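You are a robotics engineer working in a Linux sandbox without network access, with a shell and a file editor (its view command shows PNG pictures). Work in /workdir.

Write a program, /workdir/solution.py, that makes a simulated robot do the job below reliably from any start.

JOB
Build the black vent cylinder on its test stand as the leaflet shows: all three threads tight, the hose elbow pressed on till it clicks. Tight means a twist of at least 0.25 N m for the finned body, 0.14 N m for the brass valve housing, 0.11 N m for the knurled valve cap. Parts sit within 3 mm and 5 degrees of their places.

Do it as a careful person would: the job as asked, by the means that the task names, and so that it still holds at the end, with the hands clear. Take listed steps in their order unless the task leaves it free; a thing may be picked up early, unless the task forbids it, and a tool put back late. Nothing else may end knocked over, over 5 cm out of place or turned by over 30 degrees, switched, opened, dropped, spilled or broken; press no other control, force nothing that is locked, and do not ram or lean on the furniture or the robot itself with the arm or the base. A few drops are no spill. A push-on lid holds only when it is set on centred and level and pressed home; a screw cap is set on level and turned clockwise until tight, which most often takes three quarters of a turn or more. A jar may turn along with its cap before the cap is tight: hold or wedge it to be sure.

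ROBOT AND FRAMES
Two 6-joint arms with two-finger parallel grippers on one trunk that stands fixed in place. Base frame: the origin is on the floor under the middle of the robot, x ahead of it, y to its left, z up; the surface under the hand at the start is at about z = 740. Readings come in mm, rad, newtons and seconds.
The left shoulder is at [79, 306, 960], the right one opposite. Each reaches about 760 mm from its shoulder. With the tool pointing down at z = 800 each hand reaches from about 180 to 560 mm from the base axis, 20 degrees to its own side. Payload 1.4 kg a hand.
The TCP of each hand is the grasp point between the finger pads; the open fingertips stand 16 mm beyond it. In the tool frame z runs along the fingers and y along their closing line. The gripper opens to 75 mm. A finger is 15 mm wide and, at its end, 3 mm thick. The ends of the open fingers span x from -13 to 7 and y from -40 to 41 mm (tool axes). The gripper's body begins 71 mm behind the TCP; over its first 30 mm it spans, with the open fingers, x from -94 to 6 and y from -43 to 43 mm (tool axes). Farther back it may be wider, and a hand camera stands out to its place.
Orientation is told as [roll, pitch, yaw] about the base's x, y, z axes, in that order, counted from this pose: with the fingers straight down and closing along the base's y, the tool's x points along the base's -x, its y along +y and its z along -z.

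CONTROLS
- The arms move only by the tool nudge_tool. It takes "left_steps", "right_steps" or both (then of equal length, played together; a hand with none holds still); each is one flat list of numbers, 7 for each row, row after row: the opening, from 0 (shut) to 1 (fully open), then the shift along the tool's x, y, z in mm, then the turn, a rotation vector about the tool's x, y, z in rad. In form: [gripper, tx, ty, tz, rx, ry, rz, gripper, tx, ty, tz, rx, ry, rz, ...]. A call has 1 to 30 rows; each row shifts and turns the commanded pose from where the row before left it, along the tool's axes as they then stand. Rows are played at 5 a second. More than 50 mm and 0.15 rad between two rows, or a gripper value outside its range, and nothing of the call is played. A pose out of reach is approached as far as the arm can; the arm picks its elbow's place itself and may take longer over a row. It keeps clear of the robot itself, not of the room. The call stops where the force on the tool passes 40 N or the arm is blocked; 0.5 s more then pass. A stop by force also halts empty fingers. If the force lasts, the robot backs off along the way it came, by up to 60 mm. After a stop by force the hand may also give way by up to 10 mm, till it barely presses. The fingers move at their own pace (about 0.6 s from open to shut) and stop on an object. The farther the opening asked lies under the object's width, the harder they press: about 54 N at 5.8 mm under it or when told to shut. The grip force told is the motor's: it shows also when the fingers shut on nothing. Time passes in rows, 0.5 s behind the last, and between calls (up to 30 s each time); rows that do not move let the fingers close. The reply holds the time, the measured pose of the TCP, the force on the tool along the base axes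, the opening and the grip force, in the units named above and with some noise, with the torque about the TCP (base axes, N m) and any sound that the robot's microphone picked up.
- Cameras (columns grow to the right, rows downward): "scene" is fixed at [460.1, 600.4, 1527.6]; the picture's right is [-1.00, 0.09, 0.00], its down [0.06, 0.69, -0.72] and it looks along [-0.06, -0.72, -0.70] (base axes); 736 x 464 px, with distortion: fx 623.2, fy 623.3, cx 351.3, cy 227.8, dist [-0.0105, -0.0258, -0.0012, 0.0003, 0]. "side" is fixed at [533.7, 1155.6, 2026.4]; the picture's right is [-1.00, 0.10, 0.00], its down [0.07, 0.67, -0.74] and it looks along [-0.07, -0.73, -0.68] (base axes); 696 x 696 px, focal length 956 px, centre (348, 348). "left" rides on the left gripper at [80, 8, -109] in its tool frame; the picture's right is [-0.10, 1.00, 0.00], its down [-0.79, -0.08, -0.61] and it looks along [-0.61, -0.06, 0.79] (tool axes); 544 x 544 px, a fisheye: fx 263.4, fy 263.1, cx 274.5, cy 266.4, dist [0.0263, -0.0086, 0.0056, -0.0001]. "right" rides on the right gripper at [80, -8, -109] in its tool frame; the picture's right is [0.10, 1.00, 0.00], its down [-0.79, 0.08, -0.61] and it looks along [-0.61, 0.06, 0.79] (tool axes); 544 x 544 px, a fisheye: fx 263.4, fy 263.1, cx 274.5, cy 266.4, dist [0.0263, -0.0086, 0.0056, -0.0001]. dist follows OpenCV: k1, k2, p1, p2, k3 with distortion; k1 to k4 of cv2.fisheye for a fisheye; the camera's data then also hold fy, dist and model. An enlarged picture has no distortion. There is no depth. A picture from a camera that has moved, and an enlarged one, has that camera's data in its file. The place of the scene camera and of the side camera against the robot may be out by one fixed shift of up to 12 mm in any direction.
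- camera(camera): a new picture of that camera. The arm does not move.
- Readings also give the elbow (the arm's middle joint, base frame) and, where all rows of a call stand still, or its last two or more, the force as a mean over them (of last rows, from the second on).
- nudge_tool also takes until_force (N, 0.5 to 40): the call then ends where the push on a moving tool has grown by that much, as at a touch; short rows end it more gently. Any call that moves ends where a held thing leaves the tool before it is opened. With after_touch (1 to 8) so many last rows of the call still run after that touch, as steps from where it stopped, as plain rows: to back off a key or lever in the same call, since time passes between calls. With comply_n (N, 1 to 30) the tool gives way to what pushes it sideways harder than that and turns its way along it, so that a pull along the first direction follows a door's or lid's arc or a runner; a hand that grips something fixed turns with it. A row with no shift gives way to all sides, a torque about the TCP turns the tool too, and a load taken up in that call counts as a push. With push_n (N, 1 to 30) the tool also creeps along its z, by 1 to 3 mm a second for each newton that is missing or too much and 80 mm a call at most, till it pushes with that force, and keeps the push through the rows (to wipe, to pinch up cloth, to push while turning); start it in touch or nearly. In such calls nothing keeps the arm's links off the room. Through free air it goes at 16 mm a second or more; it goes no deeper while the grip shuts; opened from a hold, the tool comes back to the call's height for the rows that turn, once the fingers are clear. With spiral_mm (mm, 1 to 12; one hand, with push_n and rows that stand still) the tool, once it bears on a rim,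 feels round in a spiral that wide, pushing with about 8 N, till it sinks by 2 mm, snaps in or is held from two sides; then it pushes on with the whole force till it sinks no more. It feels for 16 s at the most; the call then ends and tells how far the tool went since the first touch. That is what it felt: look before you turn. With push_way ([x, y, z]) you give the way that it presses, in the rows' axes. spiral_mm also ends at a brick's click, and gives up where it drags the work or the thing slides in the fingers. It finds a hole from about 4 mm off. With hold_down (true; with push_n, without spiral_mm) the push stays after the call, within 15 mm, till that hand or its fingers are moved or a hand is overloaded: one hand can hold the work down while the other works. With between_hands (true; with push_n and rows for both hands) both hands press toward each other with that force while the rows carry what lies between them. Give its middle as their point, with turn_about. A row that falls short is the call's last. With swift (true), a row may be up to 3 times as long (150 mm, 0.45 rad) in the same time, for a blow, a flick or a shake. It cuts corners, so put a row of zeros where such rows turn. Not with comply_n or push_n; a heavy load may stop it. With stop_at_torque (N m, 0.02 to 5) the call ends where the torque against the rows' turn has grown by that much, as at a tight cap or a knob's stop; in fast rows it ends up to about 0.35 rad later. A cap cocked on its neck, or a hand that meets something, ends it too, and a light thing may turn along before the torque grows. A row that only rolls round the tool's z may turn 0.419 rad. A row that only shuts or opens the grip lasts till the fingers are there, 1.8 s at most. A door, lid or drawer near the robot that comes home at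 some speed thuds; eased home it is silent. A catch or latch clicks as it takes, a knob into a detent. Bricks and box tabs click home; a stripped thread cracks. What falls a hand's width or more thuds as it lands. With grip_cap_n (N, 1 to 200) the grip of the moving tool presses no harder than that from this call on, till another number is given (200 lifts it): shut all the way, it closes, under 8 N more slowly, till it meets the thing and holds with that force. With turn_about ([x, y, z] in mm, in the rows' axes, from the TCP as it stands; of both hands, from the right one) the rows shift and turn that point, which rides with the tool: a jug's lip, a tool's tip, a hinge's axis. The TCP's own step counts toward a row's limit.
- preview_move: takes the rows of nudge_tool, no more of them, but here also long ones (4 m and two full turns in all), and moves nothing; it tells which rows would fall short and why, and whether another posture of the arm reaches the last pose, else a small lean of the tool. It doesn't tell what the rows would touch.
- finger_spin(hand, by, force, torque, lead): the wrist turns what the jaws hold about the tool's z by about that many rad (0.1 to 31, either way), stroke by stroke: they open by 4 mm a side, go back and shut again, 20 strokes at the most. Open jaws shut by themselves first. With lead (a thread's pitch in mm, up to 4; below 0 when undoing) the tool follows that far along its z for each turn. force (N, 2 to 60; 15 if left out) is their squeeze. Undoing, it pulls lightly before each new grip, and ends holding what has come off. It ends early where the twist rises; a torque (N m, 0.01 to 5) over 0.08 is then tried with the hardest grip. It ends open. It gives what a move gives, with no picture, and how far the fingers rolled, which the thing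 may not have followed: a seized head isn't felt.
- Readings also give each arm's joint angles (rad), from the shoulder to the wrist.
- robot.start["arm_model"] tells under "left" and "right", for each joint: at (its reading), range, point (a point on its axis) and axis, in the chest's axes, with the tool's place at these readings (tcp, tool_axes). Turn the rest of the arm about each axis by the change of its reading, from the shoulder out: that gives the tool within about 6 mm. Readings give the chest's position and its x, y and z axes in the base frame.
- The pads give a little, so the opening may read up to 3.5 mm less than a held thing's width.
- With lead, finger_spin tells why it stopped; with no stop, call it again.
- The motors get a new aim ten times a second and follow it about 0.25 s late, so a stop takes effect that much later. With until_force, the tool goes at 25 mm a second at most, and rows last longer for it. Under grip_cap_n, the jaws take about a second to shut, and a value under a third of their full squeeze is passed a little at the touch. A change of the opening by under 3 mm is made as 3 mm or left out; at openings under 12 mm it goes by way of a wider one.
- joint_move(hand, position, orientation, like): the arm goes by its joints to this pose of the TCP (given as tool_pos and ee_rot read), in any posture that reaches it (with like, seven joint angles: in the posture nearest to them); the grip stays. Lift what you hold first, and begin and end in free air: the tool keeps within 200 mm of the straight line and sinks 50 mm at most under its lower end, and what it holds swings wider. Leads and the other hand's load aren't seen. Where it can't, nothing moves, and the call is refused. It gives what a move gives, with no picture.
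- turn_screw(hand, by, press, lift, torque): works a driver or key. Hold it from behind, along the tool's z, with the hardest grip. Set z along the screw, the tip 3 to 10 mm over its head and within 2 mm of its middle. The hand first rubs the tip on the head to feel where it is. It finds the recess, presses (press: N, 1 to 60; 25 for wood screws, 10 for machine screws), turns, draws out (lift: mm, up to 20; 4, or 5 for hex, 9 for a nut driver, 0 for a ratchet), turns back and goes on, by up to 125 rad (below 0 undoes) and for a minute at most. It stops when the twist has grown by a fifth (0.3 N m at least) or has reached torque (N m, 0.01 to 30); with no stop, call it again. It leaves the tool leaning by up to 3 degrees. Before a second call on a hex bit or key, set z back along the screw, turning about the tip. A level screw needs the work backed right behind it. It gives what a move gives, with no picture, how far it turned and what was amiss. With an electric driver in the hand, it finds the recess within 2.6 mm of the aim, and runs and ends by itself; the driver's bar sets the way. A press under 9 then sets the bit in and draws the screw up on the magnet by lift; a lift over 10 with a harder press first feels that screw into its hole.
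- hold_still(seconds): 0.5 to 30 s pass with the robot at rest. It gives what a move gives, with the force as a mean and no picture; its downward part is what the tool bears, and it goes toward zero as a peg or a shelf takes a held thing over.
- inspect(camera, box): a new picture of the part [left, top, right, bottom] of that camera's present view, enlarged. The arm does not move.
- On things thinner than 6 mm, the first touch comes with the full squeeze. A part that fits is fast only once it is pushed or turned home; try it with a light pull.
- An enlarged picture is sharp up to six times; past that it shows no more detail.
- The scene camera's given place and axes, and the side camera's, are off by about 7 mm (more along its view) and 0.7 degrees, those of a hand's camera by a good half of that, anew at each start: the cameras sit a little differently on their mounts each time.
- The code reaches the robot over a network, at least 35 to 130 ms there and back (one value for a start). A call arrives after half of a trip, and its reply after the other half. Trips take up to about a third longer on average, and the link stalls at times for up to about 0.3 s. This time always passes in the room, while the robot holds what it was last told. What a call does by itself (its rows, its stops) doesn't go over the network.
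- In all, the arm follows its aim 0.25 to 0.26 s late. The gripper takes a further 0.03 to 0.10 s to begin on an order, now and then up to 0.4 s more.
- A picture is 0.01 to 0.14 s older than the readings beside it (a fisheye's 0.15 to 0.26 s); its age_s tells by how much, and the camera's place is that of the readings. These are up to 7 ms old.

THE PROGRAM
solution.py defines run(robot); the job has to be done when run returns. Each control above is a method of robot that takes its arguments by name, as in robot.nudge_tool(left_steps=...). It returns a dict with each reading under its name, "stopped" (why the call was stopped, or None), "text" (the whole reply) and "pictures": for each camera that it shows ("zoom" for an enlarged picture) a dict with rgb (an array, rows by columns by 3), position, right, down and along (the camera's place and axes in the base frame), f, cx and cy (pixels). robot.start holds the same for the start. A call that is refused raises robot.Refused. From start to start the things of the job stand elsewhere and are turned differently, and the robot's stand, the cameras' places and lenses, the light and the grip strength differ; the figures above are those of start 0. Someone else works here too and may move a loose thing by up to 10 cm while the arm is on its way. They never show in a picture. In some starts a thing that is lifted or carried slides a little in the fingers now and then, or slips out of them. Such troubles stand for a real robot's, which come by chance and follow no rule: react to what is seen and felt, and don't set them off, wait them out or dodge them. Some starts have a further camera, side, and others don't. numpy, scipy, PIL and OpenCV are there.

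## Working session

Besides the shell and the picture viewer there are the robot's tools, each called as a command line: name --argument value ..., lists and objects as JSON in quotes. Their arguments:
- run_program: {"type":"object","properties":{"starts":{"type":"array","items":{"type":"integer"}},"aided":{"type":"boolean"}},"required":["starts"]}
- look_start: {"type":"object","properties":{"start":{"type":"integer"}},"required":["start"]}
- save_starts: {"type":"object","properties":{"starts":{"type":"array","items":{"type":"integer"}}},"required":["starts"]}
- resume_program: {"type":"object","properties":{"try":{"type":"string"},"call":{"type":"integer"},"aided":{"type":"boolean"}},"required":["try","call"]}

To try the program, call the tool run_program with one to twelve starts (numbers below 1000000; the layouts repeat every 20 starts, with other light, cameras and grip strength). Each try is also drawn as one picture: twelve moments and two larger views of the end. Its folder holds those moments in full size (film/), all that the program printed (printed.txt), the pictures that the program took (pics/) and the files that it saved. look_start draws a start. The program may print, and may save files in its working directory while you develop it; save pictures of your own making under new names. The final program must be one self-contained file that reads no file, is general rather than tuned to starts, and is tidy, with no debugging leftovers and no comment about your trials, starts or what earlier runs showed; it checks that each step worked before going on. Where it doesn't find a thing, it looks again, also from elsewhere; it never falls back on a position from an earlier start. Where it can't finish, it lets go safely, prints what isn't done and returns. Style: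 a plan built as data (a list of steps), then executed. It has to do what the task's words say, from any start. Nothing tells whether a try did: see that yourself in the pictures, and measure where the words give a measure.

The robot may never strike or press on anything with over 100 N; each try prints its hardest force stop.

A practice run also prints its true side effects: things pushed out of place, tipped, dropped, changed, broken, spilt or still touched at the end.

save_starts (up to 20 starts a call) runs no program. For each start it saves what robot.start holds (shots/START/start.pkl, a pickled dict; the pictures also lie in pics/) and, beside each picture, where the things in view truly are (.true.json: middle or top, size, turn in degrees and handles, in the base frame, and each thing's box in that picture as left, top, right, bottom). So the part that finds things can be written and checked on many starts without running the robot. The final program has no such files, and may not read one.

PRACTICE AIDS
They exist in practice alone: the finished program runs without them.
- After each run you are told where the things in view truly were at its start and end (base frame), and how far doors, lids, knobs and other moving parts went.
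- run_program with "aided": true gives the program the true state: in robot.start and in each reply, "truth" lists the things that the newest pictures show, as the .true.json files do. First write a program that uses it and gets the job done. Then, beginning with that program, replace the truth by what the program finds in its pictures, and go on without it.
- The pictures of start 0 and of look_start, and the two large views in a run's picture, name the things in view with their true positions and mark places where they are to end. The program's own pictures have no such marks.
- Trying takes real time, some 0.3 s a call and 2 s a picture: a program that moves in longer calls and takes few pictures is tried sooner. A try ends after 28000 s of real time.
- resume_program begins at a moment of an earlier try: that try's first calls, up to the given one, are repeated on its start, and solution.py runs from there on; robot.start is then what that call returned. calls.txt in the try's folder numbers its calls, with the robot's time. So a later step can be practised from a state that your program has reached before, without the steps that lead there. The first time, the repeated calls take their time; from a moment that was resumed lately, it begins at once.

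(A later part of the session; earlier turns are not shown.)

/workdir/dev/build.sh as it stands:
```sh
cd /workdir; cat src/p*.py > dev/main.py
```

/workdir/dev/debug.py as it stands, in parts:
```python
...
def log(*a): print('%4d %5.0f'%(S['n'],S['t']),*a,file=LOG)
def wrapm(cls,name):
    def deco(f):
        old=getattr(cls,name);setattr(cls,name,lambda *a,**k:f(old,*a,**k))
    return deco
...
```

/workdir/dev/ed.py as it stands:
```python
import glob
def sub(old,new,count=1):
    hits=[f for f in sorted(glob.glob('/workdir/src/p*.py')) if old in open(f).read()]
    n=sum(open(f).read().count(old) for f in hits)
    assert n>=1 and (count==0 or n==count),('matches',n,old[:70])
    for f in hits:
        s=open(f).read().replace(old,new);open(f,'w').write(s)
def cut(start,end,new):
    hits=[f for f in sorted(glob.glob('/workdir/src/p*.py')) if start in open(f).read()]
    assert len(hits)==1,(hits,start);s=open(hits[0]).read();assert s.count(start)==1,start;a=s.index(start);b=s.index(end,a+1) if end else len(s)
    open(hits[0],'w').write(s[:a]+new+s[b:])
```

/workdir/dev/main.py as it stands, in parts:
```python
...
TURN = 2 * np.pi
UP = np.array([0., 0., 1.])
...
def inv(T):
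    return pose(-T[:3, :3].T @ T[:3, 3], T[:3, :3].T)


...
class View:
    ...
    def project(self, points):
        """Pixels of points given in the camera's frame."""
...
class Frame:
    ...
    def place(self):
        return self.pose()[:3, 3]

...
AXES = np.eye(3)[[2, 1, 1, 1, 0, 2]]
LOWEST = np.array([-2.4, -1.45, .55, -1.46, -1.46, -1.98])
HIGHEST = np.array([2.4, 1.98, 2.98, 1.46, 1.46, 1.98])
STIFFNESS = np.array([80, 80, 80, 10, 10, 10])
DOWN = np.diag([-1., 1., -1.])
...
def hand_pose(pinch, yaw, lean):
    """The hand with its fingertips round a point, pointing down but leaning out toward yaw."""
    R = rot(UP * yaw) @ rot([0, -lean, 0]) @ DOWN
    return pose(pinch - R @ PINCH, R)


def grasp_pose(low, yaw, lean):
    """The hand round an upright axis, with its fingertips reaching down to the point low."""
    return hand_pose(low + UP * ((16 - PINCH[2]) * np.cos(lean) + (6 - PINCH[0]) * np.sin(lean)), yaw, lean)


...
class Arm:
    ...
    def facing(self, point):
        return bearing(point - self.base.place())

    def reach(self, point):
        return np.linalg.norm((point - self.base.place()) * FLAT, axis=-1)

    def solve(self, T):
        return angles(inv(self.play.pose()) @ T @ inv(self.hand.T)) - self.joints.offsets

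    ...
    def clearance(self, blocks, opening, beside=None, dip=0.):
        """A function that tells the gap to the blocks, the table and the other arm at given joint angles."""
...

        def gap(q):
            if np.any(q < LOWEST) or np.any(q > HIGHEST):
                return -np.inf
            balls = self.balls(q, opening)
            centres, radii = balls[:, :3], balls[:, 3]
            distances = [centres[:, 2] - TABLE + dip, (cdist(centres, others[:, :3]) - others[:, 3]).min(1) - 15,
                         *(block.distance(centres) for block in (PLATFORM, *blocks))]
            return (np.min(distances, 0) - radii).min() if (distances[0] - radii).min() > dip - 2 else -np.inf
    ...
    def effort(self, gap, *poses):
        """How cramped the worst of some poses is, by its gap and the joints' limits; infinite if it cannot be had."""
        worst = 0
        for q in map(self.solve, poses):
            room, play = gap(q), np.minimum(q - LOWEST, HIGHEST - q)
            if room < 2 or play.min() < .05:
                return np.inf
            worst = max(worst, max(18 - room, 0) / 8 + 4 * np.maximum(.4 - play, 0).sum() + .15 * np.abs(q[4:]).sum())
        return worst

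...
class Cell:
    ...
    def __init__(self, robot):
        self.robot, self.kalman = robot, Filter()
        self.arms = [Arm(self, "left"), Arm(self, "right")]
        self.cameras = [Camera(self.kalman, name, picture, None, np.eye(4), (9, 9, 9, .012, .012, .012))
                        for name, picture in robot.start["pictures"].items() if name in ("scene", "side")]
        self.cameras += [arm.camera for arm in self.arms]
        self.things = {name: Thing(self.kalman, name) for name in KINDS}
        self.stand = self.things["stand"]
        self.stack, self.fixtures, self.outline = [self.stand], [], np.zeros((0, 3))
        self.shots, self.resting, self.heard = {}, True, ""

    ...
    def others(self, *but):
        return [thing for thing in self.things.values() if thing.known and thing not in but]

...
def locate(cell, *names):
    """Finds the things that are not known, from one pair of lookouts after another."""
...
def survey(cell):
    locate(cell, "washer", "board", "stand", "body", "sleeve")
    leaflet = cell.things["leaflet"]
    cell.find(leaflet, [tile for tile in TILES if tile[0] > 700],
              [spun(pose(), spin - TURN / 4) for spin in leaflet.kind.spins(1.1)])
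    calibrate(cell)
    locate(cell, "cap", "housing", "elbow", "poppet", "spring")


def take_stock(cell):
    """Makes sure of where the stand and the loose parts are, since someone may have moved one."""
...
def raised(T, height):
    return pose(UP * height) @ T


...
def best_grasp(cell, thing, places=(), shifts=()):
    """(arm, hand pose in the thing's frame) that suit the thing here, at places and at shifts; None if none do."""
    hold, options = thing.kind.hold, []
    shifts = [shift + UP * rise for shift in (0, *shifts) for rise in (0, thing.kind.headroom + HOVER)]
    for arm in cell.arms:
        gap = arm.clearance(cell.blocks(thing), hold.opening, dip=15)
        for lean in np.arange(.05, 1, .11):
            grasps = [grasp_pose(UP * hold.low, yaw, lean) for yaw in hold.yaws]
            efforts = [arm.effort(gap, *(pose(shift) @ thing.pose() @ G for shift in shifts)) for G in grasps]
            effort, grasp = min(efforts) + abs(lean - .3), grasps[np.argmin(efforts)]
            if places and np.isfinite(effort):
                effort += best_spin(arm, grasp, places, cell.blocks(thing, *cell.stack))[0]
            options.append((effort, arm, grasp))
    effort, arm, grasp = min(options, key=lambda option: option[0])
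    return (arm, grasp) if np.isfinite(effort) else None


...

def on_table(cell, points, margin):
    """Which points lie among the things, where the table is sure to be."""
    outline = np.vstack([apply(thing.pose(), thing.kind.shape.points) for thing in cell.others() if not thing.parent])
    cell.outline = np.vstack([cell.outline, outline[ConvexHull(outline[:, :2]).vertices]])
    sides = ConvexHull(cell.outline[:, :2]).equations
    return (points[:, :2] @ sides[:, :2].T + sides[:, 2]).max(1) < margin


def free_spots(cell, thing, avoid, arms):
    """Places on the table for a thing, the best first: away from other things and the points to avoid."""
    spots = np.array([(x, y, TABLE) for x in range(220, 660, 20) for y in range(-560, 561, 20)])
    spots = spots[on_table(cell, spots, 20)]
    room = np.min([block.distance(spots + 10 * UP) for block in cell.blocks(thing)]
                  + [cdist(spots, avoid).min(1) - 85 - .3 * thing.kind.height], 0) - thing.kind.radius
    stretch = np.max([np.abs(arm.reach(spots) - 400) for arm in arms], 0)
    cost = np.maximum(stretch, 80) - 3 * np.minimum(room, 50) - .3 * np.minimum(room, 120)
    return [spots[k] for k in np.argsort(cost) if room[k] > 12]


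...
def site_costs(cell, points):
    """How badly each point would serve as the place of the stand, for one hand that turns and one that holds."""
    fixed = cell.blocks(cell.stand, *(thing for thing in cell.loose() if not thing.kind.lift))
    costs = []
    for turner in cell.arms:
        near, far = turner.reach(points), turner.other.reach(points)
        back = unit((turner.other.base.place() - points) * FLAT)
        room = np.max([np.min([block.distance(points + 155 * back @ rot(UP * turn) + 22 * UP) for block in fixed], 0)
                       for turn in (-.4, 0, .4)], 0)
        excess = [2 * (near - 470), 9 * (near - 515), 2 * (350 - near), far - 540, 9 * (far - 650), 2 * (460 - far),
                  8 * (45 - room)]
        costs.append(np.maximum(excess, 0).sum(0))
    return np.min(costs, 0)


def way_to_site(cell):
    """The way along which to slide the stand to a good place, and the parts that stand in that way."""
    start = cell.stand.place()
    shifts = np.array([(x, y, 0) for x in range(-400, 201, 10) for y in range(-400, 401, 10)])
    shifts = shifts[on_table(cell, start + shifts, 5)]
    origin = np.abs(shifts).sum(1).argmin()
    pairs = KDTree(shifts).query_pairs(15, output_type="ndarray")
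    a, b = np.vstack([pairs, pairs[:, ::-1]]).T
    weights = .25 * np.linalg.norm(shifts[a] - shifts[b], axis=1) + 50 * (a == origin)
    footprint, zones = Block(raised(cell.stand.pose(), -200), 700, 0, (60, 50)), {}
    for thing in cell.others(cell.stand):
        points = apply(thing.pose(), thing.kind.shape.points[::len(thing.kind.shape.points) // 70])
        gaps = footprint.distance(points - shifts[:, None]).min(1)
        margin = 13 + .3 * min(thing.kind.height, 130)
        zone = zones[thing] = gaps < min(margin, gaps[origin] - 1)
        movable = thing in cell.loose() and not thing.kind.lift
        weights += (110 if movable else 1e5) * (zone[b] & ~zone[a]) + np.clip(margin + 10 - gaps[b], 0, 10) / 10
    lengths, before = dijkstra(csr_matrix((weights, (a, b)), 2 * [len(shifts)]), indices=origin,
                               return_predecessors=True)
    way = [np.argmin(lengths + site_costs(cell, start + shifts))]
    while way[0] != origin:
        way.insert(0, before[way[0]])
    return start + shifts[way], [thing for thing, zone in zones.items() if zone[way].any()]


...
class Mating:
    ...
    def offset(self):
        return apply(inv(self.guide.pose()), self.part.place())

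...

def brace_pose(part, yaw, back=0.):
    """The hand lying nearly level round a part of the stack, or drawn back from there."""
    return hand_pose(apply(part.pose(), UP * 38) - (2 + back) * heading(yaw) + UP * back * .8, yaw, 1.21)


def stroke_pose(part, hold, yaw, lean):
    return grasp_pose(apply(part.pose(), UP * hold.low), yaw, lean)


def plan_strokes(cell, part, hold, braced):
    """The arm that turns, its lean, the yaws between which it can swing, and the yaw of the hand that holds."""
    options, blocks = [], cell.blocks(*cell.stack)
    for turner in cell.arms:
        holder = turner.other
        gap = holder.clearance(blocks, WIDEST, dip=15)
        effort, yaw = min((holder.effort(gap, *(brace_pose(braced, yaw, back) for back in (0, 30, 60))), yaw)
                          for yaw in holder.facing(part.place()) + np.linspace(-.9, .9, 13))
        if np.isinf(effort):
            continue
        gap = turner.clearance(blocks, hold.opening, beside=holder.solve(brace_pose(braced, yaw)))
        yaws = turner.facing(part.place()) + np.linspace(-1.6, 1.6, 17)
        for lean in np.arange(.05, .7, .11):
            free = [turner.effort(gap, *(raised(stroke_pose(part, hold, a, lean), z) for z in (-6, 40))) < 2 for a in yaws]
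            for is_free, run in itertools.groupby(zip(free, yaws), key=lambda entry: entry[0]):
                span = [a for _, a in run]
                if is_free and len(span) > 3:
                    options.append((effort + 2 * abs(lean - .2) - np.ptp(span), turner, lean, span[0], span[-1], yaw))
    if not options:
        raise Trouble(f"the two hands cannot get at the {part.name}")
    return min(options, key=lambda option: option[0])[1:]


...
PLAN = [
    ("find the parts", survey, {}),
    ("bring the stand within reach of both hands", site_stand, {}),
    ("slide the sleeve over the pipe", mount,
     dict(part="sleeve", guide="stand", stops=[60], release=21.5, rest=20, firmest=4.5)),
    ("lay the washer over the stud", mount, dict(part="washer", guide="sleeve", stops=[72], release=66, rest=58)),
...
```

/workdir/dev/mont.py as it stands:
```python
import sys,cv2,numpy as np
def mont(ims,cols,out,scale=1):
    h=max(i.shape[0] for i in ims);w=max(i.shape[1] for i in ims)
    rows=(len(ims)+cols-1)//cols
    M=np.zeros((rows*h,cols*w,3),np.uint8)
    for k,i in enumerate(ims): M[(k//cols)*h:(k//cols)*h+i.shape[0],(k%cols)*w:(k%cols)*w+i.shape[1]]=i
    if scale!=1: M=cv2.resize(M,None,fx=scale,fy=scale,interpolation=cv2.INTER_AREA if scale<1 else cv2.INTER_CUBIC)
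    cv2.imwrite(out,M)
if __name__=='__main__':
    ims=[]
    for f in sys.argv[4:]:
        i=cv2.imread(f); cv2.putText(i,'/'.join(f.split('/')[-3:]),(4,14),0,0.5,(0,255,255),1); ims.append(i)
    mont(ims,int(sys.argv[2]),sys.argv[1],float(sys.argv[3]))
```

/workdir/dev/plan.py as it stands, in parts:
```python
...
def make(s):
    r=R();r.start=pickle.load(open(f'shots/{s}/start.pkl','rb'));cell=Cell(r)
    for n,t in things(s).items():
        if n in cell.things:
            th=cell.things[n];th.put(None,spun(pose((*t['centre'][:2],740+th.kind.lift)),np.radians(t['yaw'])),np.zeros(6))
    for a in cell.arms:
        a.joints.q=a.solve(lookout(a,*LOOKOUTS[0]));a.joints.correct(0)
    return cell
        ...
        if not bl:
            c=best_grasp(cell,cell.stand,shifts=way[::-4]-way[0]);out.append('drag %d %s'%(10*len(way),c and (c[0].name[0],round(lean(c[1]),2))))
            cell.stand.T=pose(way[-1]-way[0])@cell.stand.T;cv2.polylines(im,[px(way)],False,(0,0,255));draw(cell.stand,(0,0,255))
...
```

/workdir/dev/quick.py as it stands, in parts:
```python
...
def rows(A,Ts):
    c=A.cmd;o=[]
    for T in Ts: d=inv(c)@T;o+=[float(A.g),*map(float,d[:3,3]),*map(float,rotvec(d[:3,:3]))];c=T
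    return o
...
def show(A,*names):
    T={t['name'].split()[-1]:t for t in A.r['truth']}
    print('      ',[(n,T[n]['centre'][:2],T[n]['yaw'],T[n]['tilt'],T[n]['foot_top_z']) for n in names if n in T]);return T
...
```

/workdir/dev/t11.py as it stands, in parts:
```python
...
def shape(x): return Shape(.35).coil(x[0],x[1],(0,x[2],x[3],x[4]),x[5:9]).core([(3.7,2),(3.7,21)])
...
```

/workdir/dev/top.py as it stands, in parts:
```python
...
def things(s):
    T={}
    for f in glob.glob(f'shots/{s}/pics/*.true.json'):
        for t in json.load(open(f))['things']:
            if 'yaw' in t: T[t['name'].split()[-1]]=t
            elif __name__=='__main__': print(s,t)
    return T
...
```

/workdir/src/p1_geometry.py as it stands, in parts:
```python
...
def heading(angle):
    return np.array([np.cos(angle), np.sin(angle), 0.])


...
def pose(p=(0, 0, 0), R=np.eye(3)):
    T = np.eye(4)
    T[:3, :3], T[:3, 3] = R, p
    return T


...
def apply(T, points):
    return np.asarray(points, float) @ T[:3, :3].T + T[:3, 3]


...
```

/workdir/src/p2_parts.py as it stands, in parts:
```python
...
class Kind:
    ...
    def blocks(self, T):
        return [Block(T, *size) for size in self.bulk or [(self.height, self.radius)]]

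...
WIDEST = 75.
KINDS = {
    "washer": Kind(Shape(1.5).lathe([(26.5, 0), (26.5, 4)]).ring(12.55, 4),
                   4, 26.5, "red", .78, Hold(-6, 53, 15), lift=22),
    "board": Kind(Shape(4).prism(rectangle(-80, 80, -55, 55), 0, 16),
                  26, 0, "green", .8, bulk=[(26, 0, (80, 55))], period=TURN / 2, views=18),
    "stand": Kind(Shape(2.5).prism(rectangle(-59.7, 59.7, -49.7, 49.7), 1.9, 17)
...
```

```bash
cd /workdir; cat > dev/t13.py <<'E'
from plan import *
np.set_printoptions(precision=2,suppress=True,linewidth=200)
cell=make(7);L,Rr=cell.arms
for r in (330,450,520):
  for z in (955,980,1020):
    print(r,z,[ (l,np.round(L.solve(grasp_pose(np.array([60+r,300,z]),0,l))[[2,3]],2).tolist()) for l in (.05,.2,.35,.5)])
for site in ([344,128],[420,0],[470,60]):
  P=lambda z:np.array([*site,z])
  for zb in (798,845,860):
    yaw=Rr.facing(P(0));qb=Rr.solve(hand_pose(P(zb)-2*heading(yaw),yaw,1.21))
    gap=L.clearance([],45,beside=qb)
    for z,l in ((946,.2),(946,.4),(975,.4)):
        print(site,zb,z,l,np.round([gap(L.solve(grasp_pose(P(z),L.facing(P(0))+a,l))) for a in np.linspace(-1.6,1.6,9)]))
cell=make(18);t=cell.things['housing'];a=cell.arms[1];print(t.place(),a.reach(t.place()))
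gap=a.clearance(cell.blocks(t),45,dip=15)
for l in (.7,.8,.9,1.,1.1):
    print(l,[(a.solve(T),round(gap(a.solve(T)),1)) for T in [grasp_pose(t.place()+UP*z,a.facing(t.place()),l) for z in (11,63)]])
E
python dev/t13.py
```

```text
330 955 [(0.05, [1.45, 1.3]), (0.2, [1.63, 1.12]), (0.35, [1.8, 0.94]), (0.5, [1.97, 0.75])]
330 980 [(0.05, [1.34, 1.4]), (0.2, [1.53, 1.22]), (0.35, [1.7, 1.04]), (0.5, [1.88, 0.85])]
330 1020 [(0.05, [1.13, 1.58]), (0.2, [1.33, 1.39]), (0.35, [1.52, 1.2]), (0.5, [1.7, 1.01])]
450 955 [(0.05, [0.24, 1.78]), (0.2, [0.82, 1.38]), (0.35, [1.18, 1.08]), (0.5, [1.44, 0.82])]
450 980 [(0.05, [0.24, 1.82]), (0.2, [0.6, 1.53]), (0.35, [1.04, 1.19]), (0.5, [1.34, 0.92])]
450 1020 [(0.05, [0.24, 1.89]), (0.2, [0.24, 1.78]), (0.35, [0.75, 1.41]), (0.5, [1.13, 1.1])]
520 955 [(0.05, [0.24, 1.73]), (0.2, [0.24, 1.61]), (0.35, [0.24, 1.49]), (0.5, [0.94, 1.0])]
520 980 [(0.05, [0.24, 1.76]), (0.2, [0.24, 1.65]), (0.35, [0.24, 1.53]), (0.5, [0.78, 1.13])]
520 1020 [(0.05, [0.24, 1.82]), (0.2, [0.24, 1.71]), (0.35, [0.24, 1.59]), (0.5, [0.24, 1.47])]
[344, 128] 798 946 0.2 [32. 30. 26. 23. 22. 24. 27. 31. 32.]
[344, 128] 798 946 0.4 [32. 31. 27. 24. 22. 25. 28. 32. 32.]
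[344, 128] 798 975 0.4 [-inf  32.  32.  32.  32.  32.  32.  32. -inf]
[344, 128] 845 946 0.2 [11.  4.  1. -4. -7. -3.  2.  9. 14.]
[344, 128] 845 946 0.4 [16.  7.  1. -5. -7. -3.  2.  6. 11.]
[344, 128] 845 975 0.4 [-inf  18.  13.   9.   8.  11.  15.  20. -inf]
[344, 128] 860 946 0.2 [  4.  -4.  -8. -12.  -9.  -9.  -4.   2.   8.]
[344, 128] 860 946 0.4 [  9.   1.  -4.  -9.  -9. -11.  -6.  -1.   4.]
[344, 128] 860 975 0.4 [-inf  11.   5.   0.  -2.   2.   6.  13. -inf]
[420, 0] 798 946 0.2 [-inf -inf -inf  22.  22.  25. -inf -inf -inf]
[420, 0] 798 946 0.4 [-inf  29.  26.  23.  23.  26.  29.  32. -inf]
[420, 0] 798 975 0.4 [-inf -inf  32.  32.  32.  32.  32. -inf -inf]
[420, 0] 845 946 0.2 [-inf -inf -inf  -6.  -6.  -1. -inf -inf -inf]
[420, 0] 845 946 0.4 [-inf   4.  -0.  -6.  -6.  -2.   3.   8. -inf]
[420, 0] 845 975 0.4 [-inf -inf  12.   8.   8.  13.  16. -inf -inf]
[420, 0] 860 946 0.2 [-inf -inf -inf -11. -10.  -7. -inf -inf -inf]
[420, 0] 860 946 0.4 [-inf  -2.  -6.  -9. -11. -10.  -5.   2. -inf]
[420, 0] 860 975 0.4 [-inf -inf   4.  -1.  -1.   4.   8. -inf -inf]
[470, 60] 798 946 0.2 [-inf -inf -inf -inf -inf -inf -inf -inf -inf]
[470, 60] 798 946 0.4 [-inf -inf  25.  22.  24.  27.  31. -inf -inf]
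[470, 60] 798 975 0.4 [-inf -inf  32.  32.  32.  32.  32. -inf -inf]
[470, 60] 845 946 0.2 [-inf -inf -inf -inf -inf -inf -inf -inf -inf]
[470, 60] 845 946 0.4 [-inf -inf  -3.  -7.  -4.   0.   4. -inf -inf]
[470, 60] 845 975 0.4 [-inf -inf  11.   8.  10.  14.  18. -inf -inf]
[470, 60] 860 946 0.2 [-inf -inf -inf -inf -inf -inf -inf -inf -inf]
[470, 60] 860 946 0.4 [-inf -inf  -8.  -9. -11.  -8.  -3. -inf -inf]
[470, 60] 860 975 0.4 [-inf -inf   2.  -2.   0.   5.  11. -inf -inf]
[695. -38. 740.] 686.9272159406701
0.7 [(array([0.39, 1.54, 0.24, 0.67, 0.  , 0.  ]), -inf), (array([0.39, 1.44, 0.24, 0.76, 0.  , 0.  ]), -inf)]
0.8 [(array([ 0.39,  1.56,  0.24,  0.54, -0.  , -0.  ]), -inf), (array([ 0.39,  1.46,  0.24,  0.64, -0.  , -0.  ]), -inf)]
0.9 [(array([0.39, 1.34, 0.75, 0.15, 0.  , 0.  ]), np.float64(-12.1)), (array([0.39, 1.25, 0.73, 0.26, 0.  , 0.  ]), np.float64(32.0))]
1.0 [(array([ 0.39,  1.27,  0.97, -0.1 , -0.  , -0.  ]), np.float64(-18.0)), (array([ 0.39,  1.16,  0.98,  0.  , -0.  , -0.  ]), np.float64(24.0))]
1.1 [(array([ 0.39,  1.25,  1.12, -0.32, -0.  , -0.  ]), -inf), (array([ 0.39,  1.12,  1.14, -0.22, -0.  , -0.  ]), np.float64(8.1))]
```

View /workdir/tmp/a.png

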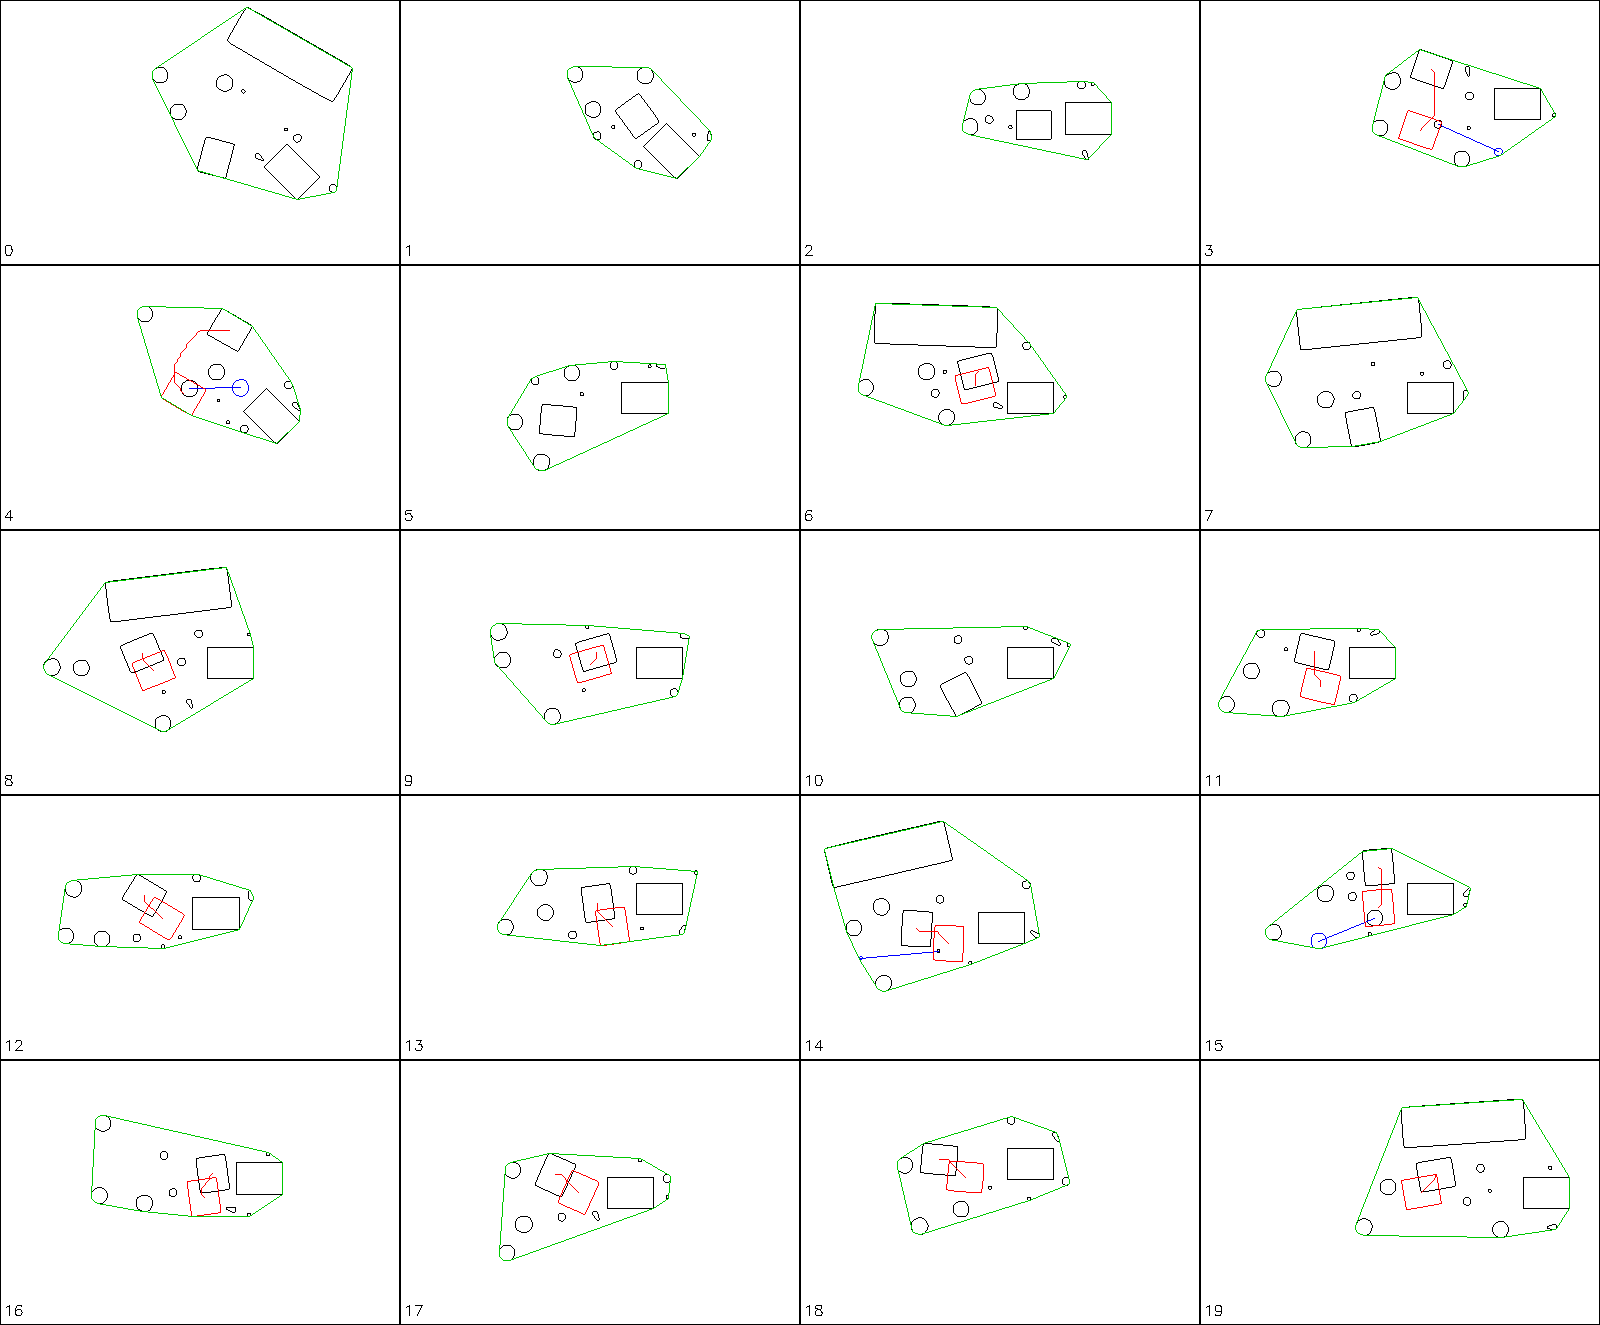

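```bash
cd /workdir; cat > dev/t14.py <<'E'
from plan import *
ims=[]
for s in (3,9,13,17):
    cell=make(s);b=cell.things['board'];c=cell.cameras[0]
    X,Y=np.meshgrid(np.arange(-100,100,.5),np.arange(75,-75,-.5))
    P=apply(b.pose(),np.dstack([X,Y,0*X+16]));px=c.lens.project(apply(inv(c.pose()),P)).astype(np.float32)
    im=cv2.remap(c.lens.rgb[...,::-1].copy(),px,None,cv2.INTER_CUBIC);ims.append(im)
mont(ims,4,'tmp/b.png')
print([ (j['range']) for j in cell.robot.start['arm_model']['left']['joints']])
E
python dev/t14.py
```

```text
Traceback (most recent call last):
  File "/workdir/dev/t14.py", line 9, in <module>
    print([ (j['range']) for j in cell.robot.start['arm_model']['left']['joints']])
                                  ~~~~~~~~~~~~~~~~~~~~~~~~~~~~~~~~~~~~~^^^^^^^^^^
KeyError: 'joints'
```

View /workdir/tmp/b.png

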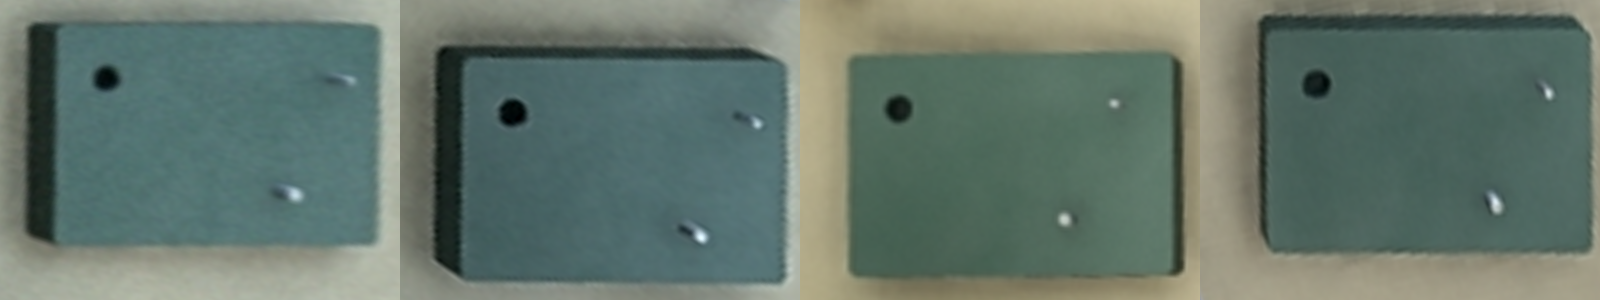

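```bash
cd /workdir/dev; python - <<'E'
from ed import *
sub('''26, 0, "green", .8, bulk=[(26, 0, (80, 55))], period=TURN / 2, views=18),''','''26, 0, "green", .8, period=TURN / 2, views=18,
                  bulk=[(16, 0, (80, 55)), *((26, 5, (0, 0), (k * x, k * y, 0)) for x, y in PINS for k in (1, -1))]),''')
sub("KINDS = {\n","PINS = [(55, 29), (30, -28)]\nKINDS = {\n")
sub("LOWEST = np.array([-2.4, -1.45, .55,","LOWEST = np.array([-2.4, -1.45, .42,")
sub("(cdist(centres, others[:, :3]) - others[:, 3]).min(1) - 15,","(cdist(centres, others[:, :3]) - others[:, 3]).min(1) - berth,")
sub("\n        def gap(q):","        berth = 15 if beside is None else 0\n\n        def gap(q):")
sub("4 * np.maximum(.4 - play, 0).sum()","4 * np.maximum(EASE - play, 0).sum()")
sub("STIFFNESS = ","EASE = np.array([.2, .2, .5, .2, .3, .2])\nSTIFFNESS = ")
sub("for lean in np.arange(.05, 1, .11):","for lean in np.r_[.1:.6:.1, .6:1.02:.05]:")
sub("apply(part.pose(), UP * 38) - (2 + back)","apply(part.pose(), UP * BRACE_HEIGHTS[part.name]) - (2 + back)")
sub("def brace_pose(",'BRACE_HEIGHTS = {"sleeve": 39, "body": 24}\n\n\ndef brace_pose(')
sub("for z in (-6, 40))) < 2 for a in yaws]","for z in (-4, 3))) < 3 for a in yaws]")
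sub("if is_free and len(span) > 3:","middle = raised(stroke_pose(part, hold, np.mean(span), lean), 45)\n                if is_free and len(span) > 3 and turner.effort(gap, middle) < 3:")
sub("for lean in np.arange(.05, .7, .11):","for lean in np.arange(.1, .75, .07):")
cut("def on_table(","def free_spots",'''def on_table(cell, points, margin):
    """Which points lie among the things as they were found, where the table is sure to be."""
    return (points[:, :2] @ cell.bounds[:, :2].T + cell.bounds[:, 2]).max(1) < margin


''')
sub("self.stack, self.fixtures, self.outline = [self.stand], [], np.zeros((0, 3))","self.stack, self.fixtures, self.bounds = [self.stand], [], None")
sub('''    locate(cell, "cap", "housing", "elbow", "poppet", "spring")
''','''    locate(cell, "cap", "housing", "elbow", "poppet", "spring")
    outlines = np.vstack([apply(thing.pose(), thing.kind.shape.points) for thing in cell.others()])
    cell.bounds = ConvexHull(outlines[:, :2]).equations
''')
sub("[2 * (near - 470), 9 * (near - 515), 2 * (350 - near), far - 540,","[1.5 * (near - 420), 9 * (near - 500), 2 * (330 - near), far - 560,")
sub("weights = .25 * np.linalg.norm","weights = .4 * np.linalg.norm")
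E
cd ..; sh dev/build.sh; sed -i 's/^    for a in cell.arms:$/    cell.outline=np.vstack([apply(t.pose(),t.kind.shape.points) for t in cell.others()]);cell.bounds=ConvexHull(cell.outline[:,:2]).equations\n    for a in cell.arms:/; s/round(lean(c\[1\]),2))/"%.1f"%lean(c[1]))/' dev/plan.py; python dev/plan.py
```

```text
0 r 464 387 | sl:l0.3 wa:l0.6 bo:r0.7 [r0.2 3.2 -0.6] ho:r0.3 [r0.2 2.8 -0.6] po:r0.4 sp:r0.4 ca:r0.3 [r0.3 2.4 -0.6] el:r0.4 4s
1 r 615 475 | sl:r0.5 wa:l0.7 bo:r0.7 [r0.5 2.4 0.2] ho:r0.4 [r0.4 2.0 -0.0] po:r0.5 sp:r0.5 ca:r0.5 [r0.5 2.0 -0.0] el:r0.6 3s
2 drag 50 ('r', '0.3') r 558 414 | sl:l0.5 wa:l0.5 bo:r0.6 [r0.2 2.8 -0.0] ho:r0.5 [r0.2 2.4 -0.0] po:l0.8 sp:r0.6 ca:r0.4 [r0.5 2.4 -0.0] el:r0.4 4s
3 MOVE housing drag 240 ('r', '0.8') r 554 420 | sl:r0.3 wa:r0.4 bo:l0.8 [r0.2 2.8 -0.0] ho:r0.3 [r0.2 2.4 -0.0] po:r0.4 sp:r0.4 ca:r0.4 [r0.5 2.4 -0.0] el:r0.6 4s
4 MOVE sleeve drag 180 ('r', '0.9') r 616 482 | sl:r0.5 wa:l1.0 bo:r0.5 [r0.5 2.4 -0.0] ho:r0.5 [r0.5 2.0 -0.0] po:r0.5 sp:r0.6 ca:r0.6 [r0.6 2.0 -0.0] el:r0.6 3s
5 r 344 539 | sl:l0.3 wa:l0.3 bo:l0.1 [l0.2 3.2 -0.0] ho:l0.3 [l0.2 3.2 -0.0] po:l0.3 sp:r0.7 ca:l0.6 [l0.3 2.8 -0.0] el:r0.8 3s
6 drag 60 ('l', '0.4') r 482 568 | sl:l0.3 wa:l0.3 bo:l0.4 [l0.5 2.4 -0.3] ho:r0.8 [l0.5 2.0 -0.0] po:l0.5 sp:r0.8 ca:l0.6 [l0.6 2.0 -0.0] el:l0.6 4s
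7 r 332 513 | sl:l0.2 wa:l0.3 bo:l0.3 [l0.2 3.2 0.3] ho:l0.3 [l0.2 3.2 -0.0] po:l0.4 sp:r0.6 ca:r0.7 [l0.2 2.8 -0.0] el:r0.7 4s
8 drag 70 ('l', '0.3') r 385 583 | sl:l0.2 wa:l0.3 bo:l0.3 [l0.2 3.2 0.3] ho:l0.5 [l0.2 2.8 -0.0] po:l0.6 sp:r0.9 ca:l0.3 [l0.3 2.4 -0.0] el:l0.4 5s
9 drag 110 ('l', '0.3') r 465 414 | sl:r0.3 wa:l0.5 bo:l0.3 [r0.2 2.8 -0.6] ho:l0.4 [r0.2 2.4 -0.6] po:l0.5 sp:r0.4 ca:r0.4 [r0.5 2.4 -0.6] el:r0.4 5s
10 r 322 514 | sl:l0.2 wa:l0.3 bo:l0.3 [l0.2 3.2 0.3] ho:l0.3 [l0.2 3.2 0.0] po:r0.6 sp:r0.6 ca:l0.3 [l0.2 2.8 0.0] el:r0.6 3s
11 drag 130 ('l', '0.3') r 305 649 | sl:l0.3 wa:l0.3 bo:l0.3 [l0.2 3.2 -0.3] ho:l0.3 [l0.2 3.2 -0.0] po:l0.3 sp:l0.3 ca:l0.3 [l0.2 2.8 -0.0] el:l0.4 4s
12 drag 90 ('l', '0.3') r 449 599 | sl:l0.3 wa:l0.3 bo:l0.5 [l0.3 2.4 -0.0] ho:l0.8 [l0.4 2.4 -0.0] po:l0.5 sp:r0.9 ca:l0.5 [l0.5 2.0 -0.0] el:r0.9 3s
13 drag 130 ('r', '0.5') r 504 423 | sl:l0.3 wa:l0.3 bo:l0.6 [r0.2 2.8 -0.3] ho:r0.6 [r0.2 2.4 0.3] po:r0.5 sp:r0.8 ca:r0.4 [r0.5 2.4 0.3] el:r0.4 4s
14 MOVE spring drag 120 ('l', '0.3') r 335 569 | sl:l0.1 wa:l0.3 bo:l0.3 [l0.2 3.2 -0.0] ho:r0.8 [l0.2 3.2 -0.0] po:r0.8 sp:l0.3 ca:l0.3 [l0.2 2.8 -0.0] el:l0.6 5s
15 MOVE sleeve MOVE poppet drag 240 ('l', '0.8') r 419 537 | sl:l0.3 wa:l0.3 bo:l0.4 [l0.2 2.8 -0.0] ho:l0.6 [l0.2 2.4 -0.0] po:l0.4 sp:r0.7 ca:l0.4 [l0.5 2.4 -0.0] el:r0.8 4s
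16 drag 120 ('r', '0.3') r 463 445 | sl:l0.8 wa:l0.3 bo:l0.3 [r0.3 2.4 0.6] ho:l0.4 [r0.4 2.4 0.6] po:r0.4 sp:r0.5 ca:l0.5 [r0.6 2.4 0.6] el:r0.5 4s
17 drag 60 ('l', '0.3') r 442 566 | sl:l0.1 wa:l0.3 bo:l0.3 [l0.3 2.4 -0.5] ho:l0.5 [l0.4 2.4 -0.0] po:r0.8 sp:l0.8 ca:r0.9 [l0.4 2.0 -0.0] el:l0.5 3s
18 drag 100 ('l', '0.3') r 475 607 | sl:l0.3 wa:l0.3 bo:l0.3 [l0.5 2.4 -0.0] ho:r0.9 [l0.4 2.0 -0.0] po:l0.5 sp:l0.5 ca:l1.0 [l0.5 2.0 -0.0] el:r1.0 3s
19 drag 80 ('r', '0.3') r 560 421 | sl:r0.3 wa:r0.3 bo:r0.3 [r0.2 2.8 -0.0] ho:r0.3 [r0.2 2.4 -0.0] po:r0.4 sp:r0.4 ca:r0.4 [r0.5 2.4 -0.0] el:r0.4 5s
```

```bash
cd /workdir; cat >> dev/debug.py <<'E'
def traced(name,cls=main,show=lambda *a,**k:'',after=lambda r,*a,**k:None):
    old=getattr(cls,name)
    def f(*a,**k):
        s=show(*a,**k)
        if s is not None: log('>>',name,s)
        try: r=old(*a,**k)
        except Trouble as e:
            log('TROUBLE in',name,e);raise
        s=after(r,*a,**k)
        if s is not None: log('  <',name,*s)
        return r
    setattr(cls,name,f)
    for i,st in enumerate(main.PLAN):
        if st[1] is old: main.PLAN[i]=(st[0],f,st[2])
def tilt(T): return np.degrees(T[:2,2])
def inhand(arm):
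    t=arm.held;return t.T[:3,3],'lean %.1f roll %.1f'%(np.degrees(np.arctan2(-t.T[0,2],-t.T[2,2])),np.degrees(t.T[1,2])),'w',arm.width
for n in ('survey','site_stand','recover'): traced(n)
for n in ('mount','screw'): traced(n,show=lambda c,part,**k:part+' cpu %.0f'%time.process_time())
traced('pick',show=lambda a,t,g:(a.name,t.name,'lean %.2f r %.0f'%(np.arccos(-g[2,2]),a.reach(t.place()))),after=lambda r,a,t,g:(*inhand(a),'meant',inv(g)[:3,3]))
traced('set_down');traced('slide_stand',show=lambda c,w:(w[0],w[-1]),after=lambda r,c,w:(c.stand.place(),))
mst=lambda r,m,*a:(a,m.offset(),'tilt',tilt(inv(m.guide.pose())@m.part.pose()),'F',np.array(S['r'][m.arm.name+'_ft_force']))
for n in ('press','wiggle','turn'): traced(n,Mating,lambda *a:None,mst)
traced('watch',Mating,lambda *a:None,lambda r,m:(*mst(r,m)[1:4],'guide',tilt(m.guide.pose()),'in hand',*inhand(m.arm)))
traced('stroke',show=lambda *a:None,after=lambda r,a,p,*x:('%.2f'%r[0],r[1],p.T[:3,3],tilt(p.pose()),'Mz',S.get('mz'),'w',S.get('w')))
traced('check_seat',show=lambda *a:None,after=lambda r,c,p,*x:(p.name,p.T[:3,3],tilt(p.T)))
traced('plan_strokes',show=lambda *a:None,after=lambda r,*a:(r[0].name,np.array(r[1:])))
@wrapm(Arm,'nudge')
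def _(old,self,rows,**k):
    r=old(self,rows,**k)
    if 'stop_at_torque' in k: S['mz']=self.moment[2];S['w']=self.width
    if 'grip_cap_n' in k and rows[0]==0: log('    grip',self.name,self.width)
    return r
E
cat > solution.py <<'E'
import sys;sys.path.insert(0,'/workdir/dev')
from debug import *
def run(robot):
    main.ATTEMPTS=1
    main.run(robot)
    print('cpu %.0f'%time.process_time())
E
```

```text
(no output)
```

run_program --starts '[7]' --aided true

```text
start 7: the program ran to its end; ended at 1028 s after 854 calls; force stops 1, the hardest at 40 N; side effects: vent poppet is still touched; picture: runs/029_start7/film.png
truly, at the start (base frame, mm): vent test stand middle [344.0, 128.0, 770.0], turned -169.0 degrees; vent sleeve middle [301.0, 334.0, 776.0], turned -4.0 degrees; sealing washer middle [511.0, 436.0, 764.0], turned 178.0 degrees; valve poppet middle [562.0, 93.0, 753.0], turned 1.0 degrees; valve spring middle [528.0, -76.0, 751.0], turned -49.0 degrees; finned body middle [439.0, 256.0, 801.0], turned -79.0 degrees; brass valve housing middle [454.0, 149.0, 759.0], turned 175.0 degrees; knurled valve cap middle [560.0, -163.0, 757.0], turned -164.0 degrees; hose elbow middle [462.0, -227.0, 751.0], turned 165.0 degrees; washer rest middle [511.0, 436.0, 753.0], turned -92.0 degrees; valve parts board middle [445.0, -105.0, 753.0], turned -90.0 degrees; vent leaflet middle [729.0, 143.0, 873.0], turned -84.0 degrees
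truly, at the end (base frame, mm): vent test stand middle [344.0, 128.0, 770.0], turned -169.0 degrees; vent sleeve middle [344.0, 128.0, 796.0], turned -83.0 degrees; sealing washer middle [344.0, 128.0, 820.0], turned 96.0 degrees; valve poppet middle [343.0, 129.0, 976.0], turned -21.0 degrees; valve spring middle [528.0, -76.0, 751.0], turned -49.0 degrees; finned body middle [344.0, 128.0, 883.0], turned -122.0 degrees; brass valve housing middle [344.0, 128.0, 954.0], turned -139.0 degrees; knurled valve cap middle [560.0, -163.0, 757.0], turned -164.0 degrees; hose elbow middle [462.0, -227.0, 751.0], turned 165.0 degrees; valve parts board middle [445.0, -105.0, 753.0], turned -90.0 degrees; vent leaflet middle [729.0, 143.0, 873.0], turned -84.0 degrees; washer rest middle [511.0, 436.0, 753.0], turned -92.0 degrees
drop in the poppet, head down: the poppet does not show in the fingers
Not done: drop in the poppet, head down; set the spring over the poppet; start the cap on the housing; screw the cap tight; press the hose elbow on till it clicks; clear the hands
cpu 35
```

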